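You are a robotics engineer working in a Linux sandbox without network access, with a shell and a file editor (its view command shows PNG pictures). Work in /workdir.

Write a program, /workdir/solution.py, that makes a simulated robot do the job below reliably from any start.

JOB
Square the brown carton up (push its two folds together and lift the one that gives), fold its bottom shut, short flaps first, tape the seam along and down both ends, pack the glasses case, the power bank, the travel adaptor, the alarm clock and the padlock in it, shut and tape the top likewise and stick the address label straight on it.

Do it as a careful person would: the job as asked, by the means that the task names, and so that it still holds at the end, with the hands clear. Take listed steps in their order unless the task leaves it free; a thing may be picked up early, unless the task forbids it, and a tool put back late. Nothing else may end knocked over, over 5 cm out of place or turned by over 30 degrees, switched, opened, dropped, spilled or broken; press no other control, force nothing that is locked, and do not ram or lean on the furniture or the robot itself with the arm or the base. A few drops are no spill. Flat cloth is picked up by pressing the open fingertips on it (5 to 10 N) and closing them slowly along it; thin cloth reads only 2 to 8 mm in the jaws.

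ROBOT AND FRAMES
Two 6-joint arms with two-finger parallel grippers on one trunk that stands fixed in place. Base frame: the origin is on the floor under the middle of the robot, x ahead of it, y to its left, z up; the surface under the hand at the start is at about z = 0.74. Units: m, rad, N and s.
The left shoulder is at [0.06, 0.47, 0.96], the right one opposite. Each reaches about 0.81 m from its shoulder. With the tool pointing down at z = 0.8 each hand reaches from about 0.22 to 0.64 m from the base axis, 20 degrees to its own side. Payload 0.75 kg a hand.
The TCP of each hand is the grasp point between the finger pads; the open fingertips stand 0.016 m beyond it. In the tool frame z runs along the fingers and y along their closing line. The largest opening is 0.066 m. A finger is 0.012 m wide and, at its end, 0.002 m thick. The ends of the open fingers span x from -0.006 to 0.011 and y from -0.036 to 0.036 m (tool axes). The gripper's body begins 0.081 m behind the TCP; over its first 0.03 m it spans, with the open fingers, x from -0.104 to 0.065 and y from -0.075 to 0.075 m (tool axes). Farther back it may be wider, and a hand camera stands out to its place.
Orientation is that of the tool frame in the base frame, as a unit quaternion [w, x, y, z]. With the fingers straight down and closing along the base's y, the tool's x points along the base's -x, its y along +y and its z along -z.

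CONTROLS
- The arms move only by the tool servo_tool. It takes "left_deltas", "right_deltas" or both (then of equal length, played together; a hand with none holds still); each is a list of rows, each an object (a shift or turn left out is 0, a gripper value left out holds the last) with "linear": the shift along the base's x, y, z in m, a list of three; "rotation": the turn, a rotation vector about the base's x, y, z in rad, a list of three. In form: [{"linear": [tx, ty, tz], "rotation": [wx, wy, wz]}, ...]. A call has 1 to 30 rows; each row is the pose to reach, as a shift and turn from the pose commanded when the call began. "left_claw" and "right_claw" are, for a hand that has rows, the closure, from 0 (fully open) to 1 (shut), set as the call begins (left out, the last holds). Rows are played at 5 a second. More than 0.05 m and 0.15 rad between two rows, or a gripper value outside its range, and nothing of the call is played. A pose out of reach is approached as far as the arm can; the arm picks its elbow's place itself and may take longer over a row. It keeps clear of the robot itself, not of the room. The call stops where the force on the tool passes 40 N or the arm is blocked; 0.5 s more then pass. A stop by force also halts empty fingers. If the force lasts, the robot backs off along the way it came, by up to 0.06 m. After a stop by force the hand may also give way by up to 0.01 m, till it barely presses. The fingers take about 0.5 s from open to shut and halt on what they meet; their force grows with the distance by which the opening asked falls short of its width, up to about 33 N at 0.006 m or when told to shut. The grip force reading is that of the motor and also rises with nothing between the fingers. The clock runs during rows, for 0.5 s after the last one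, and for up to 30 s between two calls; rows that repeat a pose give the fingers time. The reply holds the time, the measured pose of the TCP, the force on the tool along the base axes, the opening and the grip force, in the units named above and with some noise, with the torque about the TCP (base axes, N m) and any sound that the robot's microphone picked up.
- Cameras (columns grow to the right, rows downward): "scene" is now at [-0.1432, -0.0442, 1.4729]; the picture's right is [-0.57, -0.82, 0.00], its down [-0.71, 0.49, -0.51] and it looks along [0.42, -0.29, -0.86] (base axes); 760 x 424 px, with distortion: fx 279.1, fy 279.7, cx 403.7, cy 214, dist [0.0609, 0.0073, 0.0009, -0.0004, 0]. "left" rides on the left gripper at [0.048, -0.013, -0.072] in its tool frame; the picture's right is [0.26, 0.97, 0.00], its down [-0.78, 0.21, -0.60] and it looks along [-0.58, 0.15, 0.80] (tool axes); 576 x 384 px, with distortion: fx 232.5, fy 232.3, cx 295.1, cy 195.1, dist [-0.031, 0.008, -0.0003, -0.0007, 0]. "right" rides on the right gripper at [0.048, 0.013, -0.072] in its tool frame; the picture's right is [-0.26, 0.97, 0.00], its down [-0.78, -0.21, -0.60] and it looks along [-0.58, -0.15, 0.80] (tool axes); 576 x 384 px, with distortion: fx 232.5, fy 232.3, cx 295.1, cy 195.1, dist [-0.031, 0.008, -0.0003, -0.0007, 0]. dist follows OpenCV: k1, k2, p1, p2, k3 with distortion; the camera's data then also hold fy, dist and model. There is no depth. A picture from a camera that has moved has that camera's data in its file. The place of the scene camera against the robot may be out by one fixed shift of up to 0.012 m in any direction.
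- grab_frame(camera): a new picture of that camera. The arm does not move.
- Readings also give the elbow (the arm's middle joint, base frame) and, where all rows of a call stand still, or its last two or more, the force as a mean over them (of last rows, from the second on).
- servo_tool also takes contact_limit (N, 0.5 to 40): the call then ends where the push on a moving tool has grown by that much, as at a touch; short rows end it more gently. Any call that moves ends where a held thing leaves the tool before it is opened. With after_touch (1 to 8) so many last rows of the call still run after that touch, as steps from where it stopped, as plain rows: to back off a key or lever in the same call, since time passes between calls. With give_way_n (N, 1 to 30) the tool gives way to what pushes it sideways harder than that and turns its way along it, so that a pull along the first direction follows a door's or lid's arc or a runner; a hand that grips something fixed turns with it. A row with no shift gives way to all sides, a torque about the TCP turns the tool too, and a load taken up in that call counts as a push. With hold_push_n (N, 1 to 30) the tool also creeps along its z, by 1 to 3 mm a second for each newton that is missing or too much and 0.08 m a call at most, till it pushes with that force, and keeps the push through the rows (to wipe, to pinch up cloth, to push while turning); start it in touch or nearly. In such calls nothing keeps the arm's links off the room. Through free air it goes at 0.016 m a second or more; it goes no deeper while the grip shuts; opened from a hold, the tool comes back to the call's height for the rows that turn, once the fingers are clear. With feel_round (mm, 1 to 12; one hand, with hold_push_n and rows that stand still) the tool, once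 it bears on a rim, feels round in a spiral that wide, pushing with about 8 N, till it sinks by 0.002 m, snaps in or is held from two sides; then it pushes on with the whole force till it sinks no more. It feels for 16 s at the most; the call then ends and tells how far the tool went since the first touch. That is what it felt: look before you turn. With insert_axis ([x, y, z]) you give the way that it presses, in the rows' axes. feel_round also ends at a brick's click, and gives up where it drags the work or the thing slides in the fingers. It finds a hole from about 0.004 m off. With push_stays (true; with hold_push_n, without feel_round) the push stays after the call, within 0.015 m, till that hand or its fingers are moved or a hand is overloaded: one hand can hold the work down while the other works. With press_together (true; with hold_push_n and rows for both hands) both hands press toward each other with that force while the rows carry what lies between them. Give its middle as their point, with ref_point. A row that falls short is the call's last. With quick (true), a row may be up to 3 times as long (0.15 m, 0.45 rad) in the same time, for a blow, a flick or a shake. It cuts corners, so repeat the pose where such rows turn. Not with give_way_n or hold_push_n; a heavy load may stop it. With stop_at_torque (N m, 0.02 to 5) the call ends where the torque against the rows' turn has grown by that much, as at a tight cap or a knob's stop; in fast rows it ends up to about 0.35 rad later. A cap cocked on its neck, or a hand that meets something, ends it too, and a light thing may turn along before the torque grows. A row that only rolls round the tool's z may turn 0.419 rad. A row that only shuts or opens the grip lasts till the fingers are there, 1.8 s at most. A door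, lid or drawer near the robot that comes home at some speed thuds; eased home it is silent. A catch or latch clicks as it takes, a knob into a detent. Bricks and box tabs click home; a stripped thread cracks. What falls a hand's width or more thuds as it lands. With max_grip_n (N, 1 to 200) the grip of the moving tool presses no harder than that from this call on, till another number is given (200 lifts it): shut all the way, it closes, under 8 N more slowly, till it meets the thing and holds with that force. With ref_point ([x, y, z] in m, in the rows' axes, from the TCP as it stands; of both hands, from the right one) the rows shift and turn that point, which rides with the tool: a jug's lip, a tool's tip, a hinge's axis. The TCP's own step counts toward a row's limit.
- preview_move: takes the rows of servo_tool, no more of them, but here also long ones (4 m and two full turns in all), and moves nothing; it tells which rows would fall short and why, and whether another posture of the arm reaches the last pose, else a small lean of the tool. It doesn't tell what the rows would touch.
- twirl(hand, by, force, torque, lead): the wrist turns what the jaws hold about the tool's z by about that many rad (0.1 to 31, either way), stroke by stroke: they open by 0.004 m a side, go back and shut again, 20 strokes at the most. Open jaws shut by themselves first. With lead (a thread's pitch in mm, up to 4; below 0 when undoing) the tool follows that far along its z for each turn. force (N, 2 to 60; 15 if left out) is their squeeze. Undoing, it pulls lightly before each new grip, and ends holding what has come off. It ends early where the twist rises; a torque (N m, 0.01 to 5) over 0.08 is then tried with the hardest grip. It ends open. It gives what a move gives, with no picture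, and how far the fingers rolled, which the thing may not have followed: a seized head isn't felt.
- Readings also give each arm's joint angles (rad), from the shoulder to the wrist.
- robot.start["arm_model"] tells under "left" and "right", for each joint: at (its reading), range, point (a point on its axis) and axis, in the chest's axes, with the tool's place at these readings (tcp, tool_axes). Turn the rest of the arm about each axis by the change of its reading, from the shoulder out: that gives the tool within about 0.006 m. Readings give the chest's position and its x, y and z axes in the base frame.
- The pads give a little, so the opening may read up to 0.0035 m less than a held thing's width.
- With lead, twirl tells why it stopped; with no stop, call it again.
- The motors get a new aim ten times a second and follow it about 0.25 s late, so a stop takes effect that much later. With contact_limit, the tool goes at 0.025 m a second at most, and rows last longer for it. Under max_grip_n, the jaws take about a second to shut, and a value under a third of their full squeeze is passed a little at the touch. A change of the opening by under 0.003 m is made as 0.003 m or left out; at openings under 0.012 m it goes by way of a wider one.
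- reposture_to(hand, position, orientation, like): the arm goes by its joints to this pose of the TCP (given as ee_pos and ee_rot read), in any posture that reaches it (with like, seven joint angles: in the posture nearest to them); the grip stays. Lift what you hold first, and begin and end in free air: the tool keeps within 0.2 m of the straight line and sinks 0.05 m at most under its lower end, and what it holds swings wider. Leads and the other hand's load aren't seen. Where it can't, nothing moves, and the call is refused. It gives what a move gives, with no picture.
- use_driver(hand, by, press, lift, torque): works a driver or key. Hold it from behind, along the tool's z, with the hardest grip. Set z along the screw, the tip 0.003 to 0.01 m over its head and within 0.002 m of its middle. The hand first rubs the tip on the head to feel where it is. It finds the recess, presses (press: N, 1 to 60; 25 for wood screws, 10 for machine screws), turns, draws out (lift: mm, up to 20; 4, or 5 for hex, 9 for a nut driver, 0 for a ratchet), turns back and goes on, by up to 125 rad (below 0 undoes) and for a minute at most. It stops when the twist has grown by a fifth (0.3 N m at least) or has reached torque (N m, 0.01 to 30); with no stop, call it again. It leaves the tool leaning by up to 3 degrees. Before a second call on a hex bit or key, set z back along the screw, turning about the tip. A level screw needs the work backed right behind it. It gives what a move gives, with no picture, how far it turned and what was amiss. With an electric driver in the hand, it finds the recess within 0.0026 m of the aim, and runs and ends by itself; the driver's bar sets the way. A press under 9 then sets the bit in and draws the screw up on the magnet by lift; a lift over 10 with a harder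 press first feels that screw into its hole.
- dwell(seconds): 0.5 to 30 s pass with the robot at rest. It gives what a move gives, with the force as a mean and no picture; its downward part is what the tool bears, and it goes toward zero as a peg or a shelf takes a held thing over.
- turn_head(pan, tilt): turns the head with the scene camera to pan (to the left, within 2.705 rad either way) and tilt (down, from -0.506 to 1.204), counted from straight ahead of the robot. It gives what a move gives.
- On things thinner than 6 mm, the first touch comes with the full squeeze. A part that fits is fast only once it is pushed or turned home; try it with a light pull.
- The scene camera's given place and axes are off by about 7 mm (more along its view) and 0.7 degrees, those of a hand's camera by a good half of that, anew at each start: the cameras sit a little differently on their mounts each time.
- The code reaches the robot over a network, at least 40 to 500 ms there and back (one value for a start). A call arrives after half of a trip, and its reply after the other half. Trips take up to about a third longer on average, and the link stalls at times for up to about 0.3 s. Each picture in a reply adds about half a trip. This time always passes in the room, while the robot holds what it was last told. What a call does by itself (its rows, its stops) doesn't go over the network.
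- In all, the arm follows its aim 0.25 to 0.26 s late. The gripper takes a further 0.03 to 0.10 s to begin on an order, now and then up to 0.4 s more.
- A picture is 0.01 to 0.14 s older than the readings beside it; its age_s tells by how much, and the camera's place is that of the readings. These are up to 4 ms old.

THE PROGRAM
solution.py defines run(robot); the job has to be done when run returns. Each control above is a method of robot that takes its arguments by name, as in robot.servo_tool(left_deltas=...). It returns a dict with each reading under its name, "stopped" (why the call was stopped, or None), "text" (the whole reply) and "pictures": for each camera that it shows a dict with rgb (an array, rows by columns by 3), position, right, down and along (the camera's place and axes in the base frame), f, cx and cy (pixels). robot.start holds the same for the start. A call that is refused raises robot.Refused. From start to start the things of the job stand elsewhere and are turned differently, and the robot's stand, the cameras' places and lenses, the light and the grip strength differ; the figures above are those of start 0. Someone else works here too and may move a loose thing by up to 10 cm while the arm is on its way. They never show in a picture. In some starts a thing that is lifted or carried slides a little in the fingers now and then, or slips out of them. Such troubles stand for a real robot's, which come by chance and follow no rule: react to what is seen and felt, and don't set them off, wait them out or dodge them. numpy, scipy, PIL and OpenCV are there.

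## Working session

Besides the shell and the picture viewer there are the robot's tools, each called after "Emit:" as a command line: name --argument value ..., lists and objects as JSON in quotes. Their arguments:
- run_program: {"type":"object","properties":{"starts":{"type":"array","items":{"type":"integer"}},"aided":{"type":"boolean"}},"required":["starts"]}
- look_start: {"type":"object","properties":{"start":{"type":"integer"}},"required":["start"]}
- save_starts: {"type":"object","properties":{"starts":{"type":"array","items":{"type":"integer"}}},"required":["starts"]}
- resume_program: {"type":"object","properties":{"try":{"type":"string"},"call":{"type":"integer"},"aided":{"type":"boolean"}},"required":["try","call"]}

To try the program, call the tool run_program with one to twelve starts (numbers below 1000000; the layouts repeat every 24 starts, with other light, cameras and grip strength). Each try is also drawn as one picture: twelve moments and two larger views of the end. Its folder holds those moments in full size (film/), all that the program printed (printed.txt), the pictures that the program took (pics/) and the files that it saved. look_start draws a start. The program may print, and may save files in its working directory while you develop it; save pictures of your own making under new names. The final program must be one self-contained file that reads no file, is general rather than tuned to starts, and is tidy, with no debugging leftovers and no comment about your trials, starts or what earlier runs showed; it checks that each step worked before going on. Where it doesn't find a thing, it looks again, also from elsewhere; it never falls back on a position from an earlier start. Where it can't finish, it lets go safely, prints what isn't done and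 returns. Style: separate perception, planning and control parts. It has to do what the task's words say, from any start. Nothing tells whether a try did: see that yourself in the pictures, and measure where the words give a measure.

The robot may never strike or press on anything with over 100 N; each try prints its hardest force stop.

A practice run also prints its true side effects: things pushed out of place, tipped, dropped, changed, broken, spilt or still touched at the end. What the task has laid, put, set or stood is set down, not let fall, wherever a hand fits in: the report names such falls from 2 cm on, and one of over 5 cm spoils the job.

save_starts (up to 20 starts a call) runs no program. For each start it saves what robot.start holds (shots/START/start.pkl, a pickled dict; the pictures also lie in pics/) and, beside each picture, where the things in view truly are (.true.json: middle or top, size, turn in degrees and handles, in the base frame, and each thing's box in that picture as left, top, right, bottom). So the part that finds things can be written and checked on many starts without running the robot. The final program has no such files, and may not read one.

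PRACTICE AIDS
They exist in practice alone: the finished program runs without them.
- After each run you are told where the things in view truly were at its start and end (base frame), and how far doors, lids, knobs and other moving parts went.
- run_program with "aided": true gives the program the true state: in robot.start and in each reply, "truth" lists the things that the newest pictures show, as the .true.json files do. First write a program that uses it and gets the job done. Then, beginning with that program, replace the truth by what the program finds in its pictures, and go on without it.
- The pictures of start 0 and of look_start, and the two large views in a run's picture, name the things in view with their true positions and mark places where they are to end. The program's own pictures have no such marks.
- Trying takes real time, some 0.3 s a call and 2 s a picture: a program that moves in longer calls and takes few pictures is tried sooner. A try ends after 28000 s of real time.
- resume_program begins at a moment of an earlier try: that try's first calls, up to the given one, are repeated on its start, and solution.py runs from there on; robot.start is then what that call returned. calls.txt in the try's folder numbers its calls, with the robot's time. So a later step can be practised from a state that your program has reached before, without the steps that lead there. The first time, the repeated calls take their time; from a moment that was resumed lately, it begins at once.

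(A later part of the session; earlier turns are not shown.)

View /workdir/tmp/v.png

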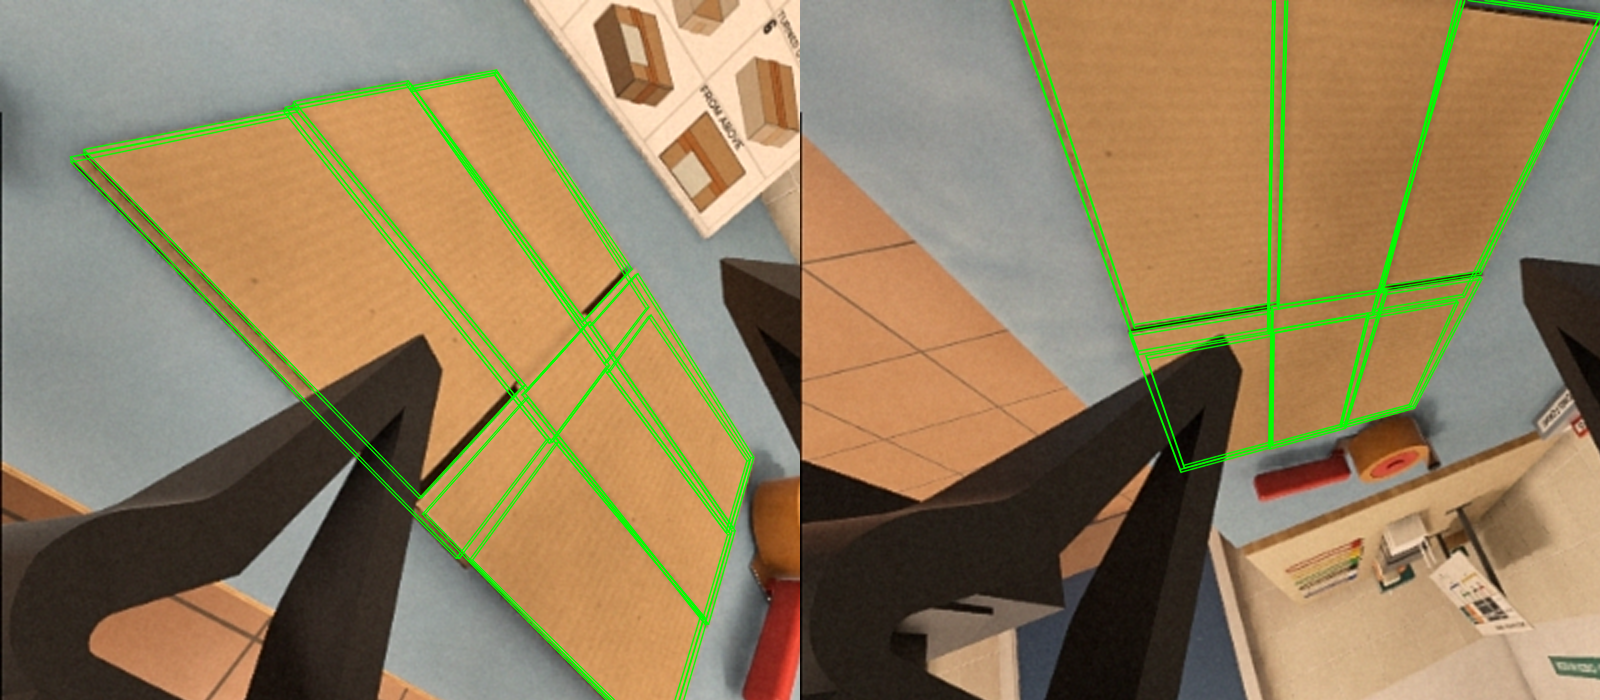

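```bash
cd /workdir; wc -l src/* dev/*.py; cat src/00_head.py src/10_geometry.py src/20_arm.py
```

```text
    21 src/00_head.py
   103 src/10_geometry.py
   117 src/20_arm.py
    39 src/25_things.py
   251 src/30_camera.py
    72 src/32_calibration.py
    36 src/34_finding.py
    80 src/40_route.py
   195 src/50_control.py
    58 dev/calib0.py
    34 dev/calib1.py
    12 dev/calib2.py
    25 dev/calib3.py
     6 dev/core.py
    33 dev/data.py
    24 dev/exp_flap1.py
    14 dev/exp_flap2.py
    22 dev/exp_flap3.py
    20 dev/exp_flap4.py
    34 dev/exp_sq.py
    40 dev/exp_stand.py
    30 dev/exp_stand2.py
    20 dev/exp_stand3.py
    20 dev/exp_stand4.py
    39 dev/fing.py
    13 dev/gun.py
    47 dev/hooks.py
    19 dev/layouts.py
   239 dev/lib.py
    17 dev/ov.py
    37 dev/pack.py
   111 dev/steps.py
    18 dev/view.py
  1846 total
"""Erect, pack, tape and label a carton with two arms.

Parts, in order: geometry, arm model, perception, planning, control, the job's steps.
Lengths are in m, forces in N; angles are in degrees, except joint angles and rotation vectors (rad).
"""
from itertools import product

import cv2
import numpy as np
from scipy.sparse.csgraph import dijkstra
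from scipy.spatial import ConvexHull
from scipy.spatial.transform import Rotation

SIDES = ('left', 'right')
TABLE_Z = 0.74


class Trouble(Exception):
    """A step did not go as it should."""


# ======================================================================== geometry

X, Y, Z = np.eye(3)
ZERO = np.zeros(3)
rad, deg = np.radians, np.degrees
norm = np.linalg.norm


def vec(*values):
    return np.array(values, float)


def unit(v):
    return v / norm(v)


def sin(angle):
    return np.sin(rad(angle))


def cos(angle):
    return np.cos(rad(angle))


def wrap(angle, period=360):
    return (angle + period / 2) % period - period / 2


def heading(v):
    return deg(np.arctan2(v[1], v[0]))


def spin(rotvec):
    return Rotation.from_rotvec(rotvec).as_matrix()


def turn(axis, angle):
    return spin(axis * rad(angle))


def rotvec_of(R):
    return Rotation.from_matrix(R).as_rotvec()


def tool(head, pitch, roll=0):
    """Tool axes from the fingers' heading and pitch below level; at roll 0 the jaws close level."""
    return turn(Z, head) @ turn(Y, 90 + pitch) @ turn(Z, roll)


def shifted(pose, by):
    return pose[0] + by, pose[1]


def between(a, b, fractions):
    """Poses at these fractions of the straight way from a to b."""
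    turns = spin(np.outer(fractions, rotvec_of(b[1] @ a[1].T)))
    return [(a[0] + f * (b[0] - a[0]), T @ a[1]) for f, T in zip(fractions, turns)]


class Frame:
    """A level frame on the table: W is its first axis, U the one to the left of W."""

    def __init__(self, x, y, yaw):
        self.x, self.y, self.yaw = float(x), float(y), float(yaw)
        self.R = turn(Z, yaw)
        self.W, self.U = self.R[:, 0], self.R[:, 1]
        self.origin = vec(x, y, 0)

    def at(self, w, u, z):
        return self.origin + self.R @ vec(w, u, z)

    def world(self, points):
        return self.origin + points @ self.R.T

    def local(self, points):
        return (points - self.origin) @ self.R

    def moved(self, w=0.0, u=0.0, yaw=0.0):
        return Frame(*self.at(w, u, 0)[:2], self.yaw + yaw)

    def tool(self, head, pitch, roll=0):
        return tool(self.yaw + head, pitch, roll)

    def gap(self, other):
        """Distance and turn to another frame."""
        return norm(self.origin - other.origin), abs(wrap(self.yaw - other.yaw))

    def __repr__(self):
        return f'({self.x:.4f}, {self.y:.4f}, {self.yaw:.1f})'


class Block:
    """An upright box that stands in the arms' way."""

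    def __init__(self, frame, w, u, z):
        low, high = np.array([w, u, z], float).T
        self.frame, self.centre, self.half = frame, (low + high) / 2, (high - low) / 2

    def distance(self, points):
        d = np.abs(self.frame.local(points) - self.centre) - self.half
        return norm(np.maximum(d, 0), axis=-1) + np.minimum(d.max(-1), 0)


# ======================================================================== arm model

SHOULDER = {'left': vec(0.06, 0.47, 0.96), 'right': vec(0.06, -0.47, 0.96)}
JOINT_SIGN = {'left': vec(-1, 1, 1, -1, 1, -1), 'right': vec(1, 1, 1, 1, 1, 1)}
JOINT_LOW = vec(-3.0543, -1.8151, 0.0349, -3.0543, -1.8326, -3.0543)
JOINT_HIGH = vec(3.0543, 1.2217, 3.1067, 3.0543, 2.1991, 3.0543)
ELBOW_BENT = 0.72                      # a straighter elbow misreads forces
UPPER_ARM, FOREARM, HAND = vec(0.0596, 0, 0.3), 0.3, 0.1997
FINGERTIP = vec(0.0037, 0, 0.016)
MAX_OPENING = 0.066
SAG = vec(0.011, 0.003, 0.0026, 0.013, 0.013, 0.03)          # rad per N m of the arm's own weight
GIVE = vec(0.011, 0.0038, 0.0044, 0.013, 0.013, 0.096)       # rad per N m of any other load


def about(axis, angle):
    """Rotation matrices about the y (1) or z (2) axis for an array of angles."""
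    R = np.zeros(np.shape(angle) + (3, 3))
    i, j = (axis + 1) % 3, (axis + 2) % 3
    R[..., axis, axis] = 1
    R[..., i, i] = R[..., j, j] = np.cos(angle)
    R[..., j, i] = np.sin(angle)
    R[..., i, j] = -R[..., j, i]
    return R


def chain(side, q):
    """Elbow, wrist, TCP and the six links' axes; q may hold many postures."""
    q = q * JOINT_SIGN[side]
    axes = [about(2, q[..., 0])]
    for joint, axis in enumerate((1, 1, 2, 1, 2), 1):
        axes.append(axes[-1] @ about(axis, q[..., joint]))
    elbow = SHOULDER[side] + axes[1] @ UPPER_ARM
    wrist = elbow + axes[2][..., 2] * FOREARM
    return elbow, wrist, wrist + axes[5][..., 2] * HAND, axes


def forward(side, q):
    _, _, tcp, axes = chain(side, q)
    return tcp, axes[5]


def inverse(side, poses):
    """Both wrist postures for each pose, shape (poses, 2, 6); out of reach the elbow comes out straight."""
    p, R = np.array([pose[0] for pose in poses]), np.array([pose[1] for pose in poses])
    w = p - R[:, :, 2] * HAND - SHOULDER[side]
    upper, crook = norm(UPPER_ARM), np.arctan2(UPPER_ARM[0], UPPER_ARM[2])
    bend = np.arccos(np.clip(((w * w).sum(1) - upper ** 2 - FOREARM ** 2) / (2 * upper * FOREARM), -1, 1))
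    waist = np.arctan2(w[:, 1], w[:, 0])
    lift = (np.arctan2(np.hypot(w[:, 0], w[:, 1]), w[:, 2]) - crook
            - np.arctan2(FOREARM * np.sin(bend), upper + FOREARM * np.cos(bend)))
    M = (about(2, waist) @ about(1, lift + bend + crook)).transpose(0, 2, 1) @ R
    both = [[waist, lift, bend + crook, np.arctan2(s * M[:, 1, 2], s * M[:, 0, 2]),
             s * np.arccos(np.clip(M[:, 2, 2], -1, 1)), np.arctan2(s * M[:, 2, 1], -s * M[:, 2, 0])] for s in (1, -1)]
    return np.array(both).transpose(2, 0, 1) * JOINT_SIGN[side]


def follow(side, poses, q):
    """The postures that pass through these poses without a jump, starting near q."""
    path = []
    for pair in inverse(side, poses):
        q = pair[np.abs(pair - q).sum(1).argmin()]
        path.append(q)


def slack(path):
    """How far a run of postures keeps from the joints' ends, a straight elbow and a wrist flip (rad)."""
    path = np.atleast_2d(path)
    room = min((path - JOINT_LOW).min(), (JOINT_HIGH - path).min(), path[:, 2].min() - ELBOW_BENT)
    return min(room, 0.7 - np.abs(np.diff(path, axis=0)).max(initial=0))


def joint_torques(side, q, loads):
    """Torques from loads given as (point, force, number of joints that bear it)."""
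    elbow, wrist, _, axes = chain(side, q)
    directions = np.array([R[:, a] for R, a in zip(axes, (2, 1, 1, 2, 1, 2))]) * JOINT_SIGN[side][:, None]
    pivots = np.array([SHOULDER[side], SHOULDER[side], elbow, wrist, wrist, wrist])
    torques = np.zeros(6)
    for point, force, n in loads:
        torques[:n] += (np.cross(point - pivots[:n], force) * directions[:n]).sum(1)
    return torques


def own_weight(side, q):
    elbow, wrist, _, axes = chain(side, q)
    masses = ((0.8, 0.3 * SHOULDER[side] + 0.7 * elbow, 2), (0.32, 0.65 * elbow + 0.35 * wrist, 3),
              (0.41, 0.17 * elbow + 0.83 * wrist, 4), (0.115, wrist + axes[5][:, 2] * 0.047, 5),
              (0.55, wrist + axes[5] @ vec(-0.012, 0, 0.1), 6))
    return joint_torques(side, q, [(point, -9.81 * mass * Z, n) for mass, point, n in masses])


def tip_at(point, R, tip=FINGERTIP):
    """The pose that puts the middle of the fingertips at a point."""
    return point - R @ tip, R


def hand_balls(opening=MAX_OPENING):
    """Balls (x, y, z, radius) in the tool frame that fill the gripper; the first eight are the fingers."""
    fingers = [(x, s * (opening / 2 + y), z, r) for x, y, z, r in
               ((0.004, 0.001, 0.011, 0.005), (0.003, 0.005, -0.004, 0.008),
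                (0.002, 0.011, -0.024, 0.014), (0.0, 0.011, -0.05, 0.022)) for s in (1, -1)]
    rail = [(0, y, -0.093, 0.02) for y in (-0.058, -0.03, 0, 0.03, 0.058)]
    cameras = [(-0.082, 0, -0.105, 0.028), (-0.045, 0, -0.12, 0.02), (0.05, 0.01, -0.085, 0.017),
               (0.05, -0.01, -0.085, 0.017)]
    motors = [(0, 0, -0.13, 0.035), (0, 0, -0.165, 0.035), (0, 0, -0.2, 0.038)]
    return np.array(fingers + rail + cameras + motors)


def arm_balls(side, q, hand):
    """Centres (postures, balls, 3) and radii of the balls that fill a whole arm."""
    elbow, wrist, tcp, axes = chain(side, np.atleast_2d(q))
    links = [elbow + f * (wrist - elbow) for f in (0, 0.2, 0.4, 0.6, 0.8)]
    links += [elbow + f * (SHOULDER[side] - elbow) for f in (0.2, 0.4)]
    centres = np.concatenate([tcp[:, None] + hand[:, :3] @ axes[5].transpose(0, 2, 1), np.stack(links, 1)], 1)
    return centres, np.r_[hand[:, 3], [0.04] * len(links)]
```

```bash
cd /workdir; cat src/25_things.py src/30_camera.py src/32_calibration.py src/34_finding.py
```

```text
# ======================================================================== the things

BOARD = 0.0035
INNER_U, INNER_W = 0.25, 0.195                 # the carton's inside, along the seam and across it
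HALF_U, HALF_W = (INNER_U + BOARD) / 2, (INNER_W + BOARD) / 2
HALF_HEIGHT, FLAP = 0.0485, 0.099
HIGH_TOP = TABLE_Z + FLAP + 2 * HALF_HEIGHT    # the shut face while the carton stands on its open flaps
LOW_TOP = TABLE_Z + 2 * HALF_HEIGHT + 0.003    # and while it stands on its shut bottom


def tube(shear, upper=(0, 0, 0, 0), lower=(0, 0, 0, 0)):
    """The carton's walls and flaps, with the tube's axis along z and the long walls along y.

    shear is the angle of the short walls (90 is square). The flaps' angles (0 is open, 90 shut, None left out)
    come in the order near, left, far, right.
    """
    across = INNER_W * vec(sin(shear), -cos(shear), 0)
    ring = np.array([-INNER_U * Y, INNER_U * Y, INNER_U * Y + 2 * across, 2 * across - INNER_U * Y]) / 2 - across / 2
    panels = []
    for wall in range(4):
        a, b = ring[wall], ring[(wall + 1) % 4]
        along, half = unit(b - a), norm(b - a) / 2
        out = np.cross(Z, along)
        middle, hinge = (a + b + BOARD * out) / 2, HALF_HEIGHT - BOARD * (wall % 2)
        panels.append(middle + brick((-half, half), (-BOARD / 2, BOARD / 2), (-hinge, hinge)) @ [along, out, Z])
        for end, angle in ((Z, upper[wall]), (-Z, lower[wall])):
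            if angle is not None:
                axes = [along, cos(angle) * out + sin(angle) * end, cos(angle) * end - sin(angle) * out]
                flap = brick((0.003 - half, half - 0.003), (-BOARD / 2, BOARD / 2), (0, FLAP))
                panels.append(middle + hinge * end + flap @ axes)
    return panels


def lying_carton(frame, shear):
    """The panels of the tube that lies on a long wall, whose middle is the frame's origin."""
    centre = vec(0, -INNER_W / 2 * cos(shear), TABLE_Z + BOARD + INNER_W / 2 * sin(shear))
    return [frame.world(centre + panel @ [Z, Y, -X]) for panel in tube(shear)]


# ======================================================================== perception: pictures

class View:
    """A picture, and the true place of the camera that took it."""

    def __init__(self, picture, arm=None):
        self.rgb = picture['rgb'].astype(np.float32)
        self.focal, self.centre = vec(picture['f'], picture['fy']), vec(picture['cx'], picture['cy'])
        self.dist = vec(*picture['dist'])
        self.told = vec(*picture['position']), np.array([picture['right'], picture['down'], picture['along']]).T
        self.position, self.axes = self.told
        self.side, self.reading = (arm.side, arm.reading) if arm else (None, None)
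        self.table_colour = None       # how this camera renders the table top

    def correct(self, mount, offsets=None):
        """Place the camera, given its turn and shift on its mount and the arm's joint offsets."""
        position, axes = self.told
        if self.side is None:
            self.position, self.axes = position + mount[3:], spin(mount[:3]) @ axes
        else:
            (p0, R0), (p, R) = forward(self.side, self.reading), forward(self.side, self.reading + offsets)
            self.position = p + R @ (R0.T @ (position - p0) + mount[3:])
            self.axes, self.hand = R @ spin(mount[:3]) @ R0.T @ axes, (p, R)
        return self

    def project(self, points):
        local = (points - self.position) @ self.axes
        x, y = np.moveaxis(np.clip(local[..., :2] / np.maximum(local[..., 2:], 1e-3), -2, 2), -1, 0)
        k1, k2, p1, p2, k3 = self.dist
        r = x * x + y * y
        gain = 1 + r * (k1 + r * (k2 + r * k3))
        return self.centre + self.focal * np.stack([x * gain + 2 * p1 * x * y + p2 * (r + 2 * x * x),
                                                    y * gain + 2 * p2 * x * y + p1 * (r + 2 * y * y)], -1)

    def rays(self, pixels):
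        flat = cv2.undistortPoints(((pixels - self.centre) / self.focal).reshape(-1, 1, 2), np.eye(3), self.dist)
        return flat.reshape(-1, 2) @ self.axes[:, :2].T + self.axes[:, 2]

    def on_level(self, pixels, z):
        """Where the rays through these pixels meet the level z."""
        rays = self.rays(pixels)
        return self.position + rays * ((z - self.position[2]) / np.minimum(rays[:, 2:], -1e-6))

    def inside(self, pixels, border=2):
        return ((pixels > border) & (pixels < vec(*self.rgb.shape[1::-1]) - 1 - border)).all(-1)

    def colours(self, pixels):
        """Colours relative to the table's, as red over green, blue over green and brightness (logarithms)."""
        r, g, b = np.moveaxis(np.log((sample(self.rgb, pixels) + 4) / (self.table_colour + 4)), -1, 0)
        return r - g, b - g, g

    def shows(self, colour, points):
        """Which of these points are in the picture and have this colour there."""
        pixels = self.project(points)
        return self.inside(pixels) & colour(*self.colours(pixels))


def sample(image, pixels):
    """An image's values at any array of pixels."""
    flat = pixels.reshape(-1, 2).astype(np.float32)
    table = np.resize(flat, (len(flat) // 1024 + 1, 1024, 2))
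    values = cv2.remap(image, table, None, cv2.INTER_LINEAR).reshape(-1, *image.shape[2:])[:len(flat)]
    return values.reshape(pixels.shape[:-1] + image.shape[2:])


def level_grid(x, y, z, step):
    return np.stack(np.meshgrid(np.arange(*x, step), np.arange(*y, step), z, indexing='ij'), -1)[:, :, 0]


def table_colour(views):
    """The colour of the table top, which is the bluest large area ahead of the robot."""
    colours = []
    for view in views:
        pixels = view.project(level_grid((0.3, 0.8), (-0.8, 0.3), TABLE_Z, 0.01))
        colours.append(sample(view.rgb, pixels[view.inside(pixels)]))
    colours = np.concatenate(colours)
    colours = colours[colours.min(1) > 75]
    blueness = np.log(colours[:, 2] / colours[:, 0])
    return np.median(colours[np.abs(blueness - np.percentile(blueness, 85)) < 0.05], 0)


def is_table(r, b, light):
    return (np.abs(r) < 0.09) & (b > -0.1) & (b < 0.15) & (light > -0.55)


def is_board(r, b, light):
    return (r > 0.22) & (b < -0.28) & (b > -1.1) & (r < 0.16 - 0.7 * b) & (light > -1.5)


def is_dark(r, b, light):
    grey = (np.abs(r - 0.17) < 0.1) & (np.abs(b + 0.1) < 0.1)
    return grey & (light < -0.35) | (np.abs(r - 0.14) < 0.2) & (np.abs(b + 0.1) < 0.2) & (light < -0.8) | (light < -1.5)


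def is_white(r, b, light):
    return (np.abs(r - 0.16) < 0.09) & (np.abs(b + 0.13) < 0.11) & (light > -0.12)


def is_purple(r, b, light):
    return (r > 0.3) & (b > 0.22)


def is_navy(r, b, light):
    return (r < -0.2) & (b > 0.13)


def is_green(r, b, light):
    return (r < -0.13) & (b < -0.25)


def is_brass(r, b, light):
    return (r > 0.15) & (r < 0.1 - 0.42 * b) & (b < -0.75)


def is_red_or_orange(r, b, light):
    return (r > 0.5) & (r > 0.25 - 0.35 * b) & (b < 0.1)


def either(*colours):
    return lambda *values: np.any([colour(*values) for colour in colours], 0)


# ======================================================================== perception: fitting shapes

def brick(x, y, z, rounding=0.0):
    """Corner points of a box between these limits, with its edges rounded."""
    low, high = np.array([x, y, z], float).T
    signs = np.array(list(product((-1, 1), repeat=3)))
    corners = (low + high) / 2 + signs * ((high - low) / 2 - rounding)
    if not rounding:
        return corners
    bulge = np.array([unit(vec(*d)) for d in product((0, 1), repeat=3) if any(d)])
    return (corners[:, None] + rounding * signs[:, None] * bulge).reshape(-1, 3)


def drum(x, y, radius, z):
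    return np.array([(x + radius * cos(a), y + radius * sin(a), end) for a in range(0, 360, 15) for end in z])


def entry_depth(solid, origin, rays):
    """How far along each ray a convex solid begins; inf where the ray misses it."""
    planes = ConvexHull(solid).equations
    slope = rays @ planes[:, :3].T
    depth = -(planes[:, :3] @ origin + planes[:, 3]) / np.where(slope == 0, 1e-12, slope)
    near, far = np.where(slope < 0, depth, 0).max(1), np.where(slope >= 0, depth, np.inf).min(1)
    return np.where(near < far, near, np.inf)


class Outline:
    """Points on the visible contours of convex solids, each matched with an edge in a picture.

    The edge has the solids' colour on its inner side. One with the colour `cover` on its outer side is taken for
    something in front. Contours within the silhouette count only with `inner`.
    """

    def __init__(self, view, solids, colour, reach, cover=is_dark, inner=False):
        self.view = view
        corners = np.concatenate(solids)
        self.ends, self.share, owner = self.spread(view, solids)
        points = self.points(corners)
        pixels = view.project(points)
        along = view.project(points + 1e-4 * (corners[self.ends[:, 1]] - corners[self.ends[:, 0]])) - pixels
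        self.normals = along[:, ::-1] * (1, -1) / (norm(along, axis=1, keepdims=True) + 1e-12)
        keep = view.inside(pixels, 4) & ((points - view.position) @ view.axes[:, 2] > 0.03)
        within = np.zeros(len(points), bool)
        if len(solids) > 1 and len(points):
            rays, beside = points - view.position, view.rays(pixels + 2.5 * self.normals)
            for i, solid in enumerate(solids):
                keep &= (owner == i) | (entry_depth(solid, view.position, rays) > 1 - 0.002 / norm(rays, axis=1))
                within |= (owner != i) & np.isfinite(entry_depth(solid, view.position, beside))
        keep &= inner | ~within
        self.expected = keep.sum()
        offsets = self.search(pixels[keep], self.normals[keep], within[keep], colour, cover, reach)
        keep[keep] = np.isfinite(offsets)
        self.ends, self.share, self.normals = self.ends[keep], self.share[keep], self.normals[keep]
        self.found = pixels[keep] + offsets[np.isfinite(offsets), None] * self.normals

    @staticmethod
    def spread(view, solids):
        """For points spread round each solid's contour: the corners they lie between, where, and the solid."""
        ends, share, owner, first = [], [], [], 0
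        for number, solid in enumerate(solids):
            directions = np.r_[[ZERO], solid - view.position]
            hull = ConvexHull(directions)
            touching = (hull.simplices == 0).any(1)
            pairs = np.sort(hull.simplices[touching])[:, 1:] - 1
            directions = directions[1:] / norm(directions[1:], axis=1, keepdims=True)
            backward = (np.cross(*directions[pairs.T]) * hull.equations[touching, :3]).sum(1) > 0
            pairs[backward] = pairs[backward, ::-1]
            lengths = np.r_[0, np.cumsum(norm(directions[pairs[:, 0]] - directions[pairs[:, 1]], axis=1))]
            marks = np.linspace(0, lengths[-1], int(np.clip(lengths[-1] * view.focal[0] / 4, 0, 150)), endpoint=False)
            place = np.interp(marks + lengths[-1] / 400, lengths, np.arange(len(lengths)))
            ends.append(first + pairs[place.astype(int)])
            share.append(place % 1)
            owner.append(np.full(len(place), number))
            first += len(solid)
        return np.concatenate(ends), np.concatenate(share), np.concatenate(owner)

    def search(self, pixels, normals, within, colour, cover, reach):
        """The offset along each normal of the likeliest edge; nan where there is none."""
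        steps = np.arange(-reach - 3, reach + 3.1, 0.5)
        lines = pixels[:, None] + steps[:, None] * normals[:, None]
        tangents = normals[:, None, ::-1] * (1, -1)
        rgb = sum(sample(self.view.rgb, lines + k * tangents) for k in (-1, 0, 1)) / (3 * self.view.table_colour)
        change = rgb[:, 8:-4] - rgb[:, 4:-8]
        level = change.mean(-1, keepdims=True)
        strength = np.hypot(norm(change - level, axis=-1), level[..., 0] * np.where(within, 1, 0.3)[:, None])
        values = self.view.colours(lines)
        own, covered = colour(*values), cover(*values) | ~self.view.inside(lines, 0)
        fits = own[:, 1:-11] & ~covered[:, 12:] & ~covered[:, 11:-1] & (within[:, None] | ~own[:, 11:-1])
        before, here, after = strength[:, :-2], strength[:, 1:-1], strength[:, 2:]
        peaks = fits[:, 1:-1] & (here > before) & (here >= after) & (here > 0.03)
        score = peaks * np.minimum(here, 0.25) / (1 + (steps[7:-7] / reach) ** 2 * 2)
        best = np.arange(len(score)), score.argmax(1)
        bend = np.minimum(before[best] - 2 * here[best] + after[best], -1e-9)
        return np.where(score[best] > 0, steps[7:-7][best[1]] + 0.25 * (before[best] - after[best]) / bend, np.nan)

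    def points(self, corners):
        a, b = corners[self.ends[:, 0]], corners[self.ends[:, 1]]
        return a + self.share[:, None] * (b - a)

    def errors(self, corners):
        """How many pixels the solids with these corners lie from the matched edges."""
        return ((self.view.project(self.points(corners)) - self.found) * self.normals).sum(1)


def improve(errors, values, prior, spread, tolerance, rounds=4):
    """Robust Gauss-Newton steps on errors(values), with values drawn toward a prior of this spread."""
    for _ in range(rounds):
        now = errors(values)
        slopes = np.array([errors(values + 0.01 * step) - now for step in np.diag(spread)]).T / 0.01
        weights = 1 / (1 + (now / tolerance) ** 2) ** 2 / (1.5 * tolerance) ** 2
        matrix = slopes.T @ (weights[:, None] * slopes) + np.eye(len(values))
        values = values - spread * np.linalg.solve(matrix, slopes.T @ (weights * now) + (values - prior) / spread)
    return values


def fit(views, shape, guess, spread, colour, reaches=(8, 5, 3, 2), **options):
    """Fit the solids shape(values) to the views; gives the values and the share of the contour that agrees."""
    values, spread = vec(*guess), vec(*spread)
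    for reach in reaches:
        outlines = [Outline(view, shape(values), colour, reach, **options) for view in views]

        def errors(trial):
            corners = np.concatenate(shape(trial))
            return np.concatenate([outline.errors(corners) for outline in outlines])

        values = improve(errors, values, vec(*guess), spread, reach / 2, 3)
    return values, (np.abs(errors(values)) < 1.2).sum() / max(sum(outline.expected for outline in outlines), 1)


# ======================================================================== perception: calibration

SCENE_SPREAD = np.r_[rad([0.6] * 3), [0.009] * 3]
OFFSET_SPREAD = rad([2.5] * 6)
MOUNT_SPREAD = np.r_[rad([0.35] * 3), [0.003] * 3]


def table_top(x0, x1, y0, y1, yaw):
    return Frame(0, 0, yaw).world(np.array([(x, y, TABLE_Z) for x in (x0, x1) for y in (y0, y1)]))


def finger_faces(side):
    """The open fingers' ends as the hand's camera sees them, in the tool frame."""
    far = np.array([(-0.0115, 0.035, -0.02), (-0.0015, 0.0336, 0.016), (0.0086, 0.0336, 0.016), (0.0151, 0.052, -0.02)])
    near = np.array([(-0.0104, 0.035, -0.02), (-0.0014, 0.0328, 0.016), (0.0092, 0.0328, 0.016), (0.0153, 0.052, -0.02)])
    toward = 1 if side == 'right' else -1
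    return far * (1, -toward, 1), near * (1, toward, 1)


class Calibration:
    """Fits joint offsets and camera mounts to pictures of the flat carton, the table's edges and the fingers."""

    def __init__(self, table):
        self.values, self.priors, self.spreads = {}, {}, {}
        self.sessions = {}
        self.panels = np.array(lying_carton(Frame(0, 0, 0), 2))
        self.unknown('scene', np.zeros(6), SCENE_SPREAD)
        self.unknown('table', table, (0.03, 0.03, 0.03, 0.03, 0.1))

    def unknown(self, name, guess, spread):
        self.values[name] = self.priors[name] = vec(*guess)
        self.spreads[name] = vec(*spread)

    def add(self, side, scene, views, carton):
        """One hand's pictures of the carton, with a picture of the scene while it lay there."""
        self.sessions[side] = scene, views
        self.unknown((side, 'offsets'), np.zeros(6), OFFSET_SPREAD)
        self.unknown((side, 'mount'), np.zeros(6), MOUNT_SPREAD)
        self.unknown((side, 'carton'), (carton.x, carton.y, carton.yaw), (0.03, 0.03, 3))

    def sights(self, vector):
        """Put the cameras where this vector of unknowns has them; gives (view, solids, colour) for all in sight."""
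        self.values = dict(zip(self.values, np.split(vector, np.cumsum([len(v) for v in self.values.values()]))))
        top, sights = [table_top(*self.values['table'])], []
        for side, (scene, views) in self.sessions.items():
            panels = Frame(*self.values[side, 'carton']).world(self.panels)
            scene.correct(self.values['scene'])
            for view in views:
                view.correct(self.values[side, 'mount'], self.values[side, 'offsets'])
            for view in [scene] + views:
                sights += [(view, panels, is_board), (view, top, is_table)]
            for view in views[:3]:
                p, R = view.hand
                sights += [(view, [p + face @ R.T], is_dark) for face in finger_faces(side)]
        return sights

    def solve(self):
        """Improve the values; gives the share of the matched edges that then agree."""
        vector, spread = np.concatenate(list(self.values.values())), np.concatenate(list(self.spreads.values()))
        prior = np.concatenate(list(self.priors.values()))
        for reach in (26, 18, 12, 7, 4, 3, 2):
            outlines = [Outline(*sight, reach) for sight in self.sights(vector)]

            def errors(trial):
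                return np.concatenate([outline.errors(np.concatenate(sight[1]))
                                       for outline, sight in zip(outlines, self.sights(trial))])

            vector = improve(errors, vector, prior, spread, reach / 2, 3)
        self.outlines=outlines
        return np.mean(np.abs(errors(vector)) < 1.2)


# ======================================================================== perception: finding things

def patches(view, colour, z, area, step=0.003):
    """The connected patches of a colour on the level z, largest first, each as its points."""
    grid = level_grid(area[:2], area[2:], z, step)
    mask = cv2.morphologyEx(view.shows(colour, grid).astype(np.uint8), cv2.MORPH_OPEN, np.ones((2, 2)))
    count, labels, stats, _ = cv2.connectedComponentsWithStats(mask, connectivity=4)
    return [grid[labels == 1 + i] for i in np.argsort(-stats[1:, cv2.CC_STAT_AREA])[:12]]


def rectangle(points):
    """The least rectangle round some points: a frame with W along its longer side, its length and its width."""
    centre, (a, b), angle = cv2.minAreaRect(points[:, :2].astype(np.float32))
    return Frame(*centre, angle + 90 * (b > a)), max(a, b), min(a, b)


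def find_table(view):
    """The table's edges: least and most x, least and most y, and its turn."""
    parts = patches(view, is_table, TABLE_Z, (0.1, 1.4, -1.4, 0.8), 0.005)
    points = np.concatenate([part for part in parts if len(part) > 0.15 * len(parts[0])])
    low, high = np.percentile(points, (0.3, 99.7), axis=0)
    return vec(low[0], high[0], low[1], high[1], 0)


def find_flat_carton(view, table):
    """The frame of the flat carton, or None."""
    for points in patches(view, is_board, TABLE_Z + 0.01, (table[0] + 0.012, 0.8, table[2] + 0.02, table[3] - 0.02))[:2]:
        middle, length, _ = rectangle(points)
        guess = Frame(middle.x, middle.y, wrap(middle.yaw - 90, 180)).moved(u=INNER_W / 2)
        values, share = fit([view], lambda v: lying_carton(Frame(*v), 2), (guess.x, guess.y, guess.yaw),
                            (0.03, 0.03, 8), is_board, (12, 8, 4, 2))
        if share > 0.4:
            return Frame(*values)
    return None
```

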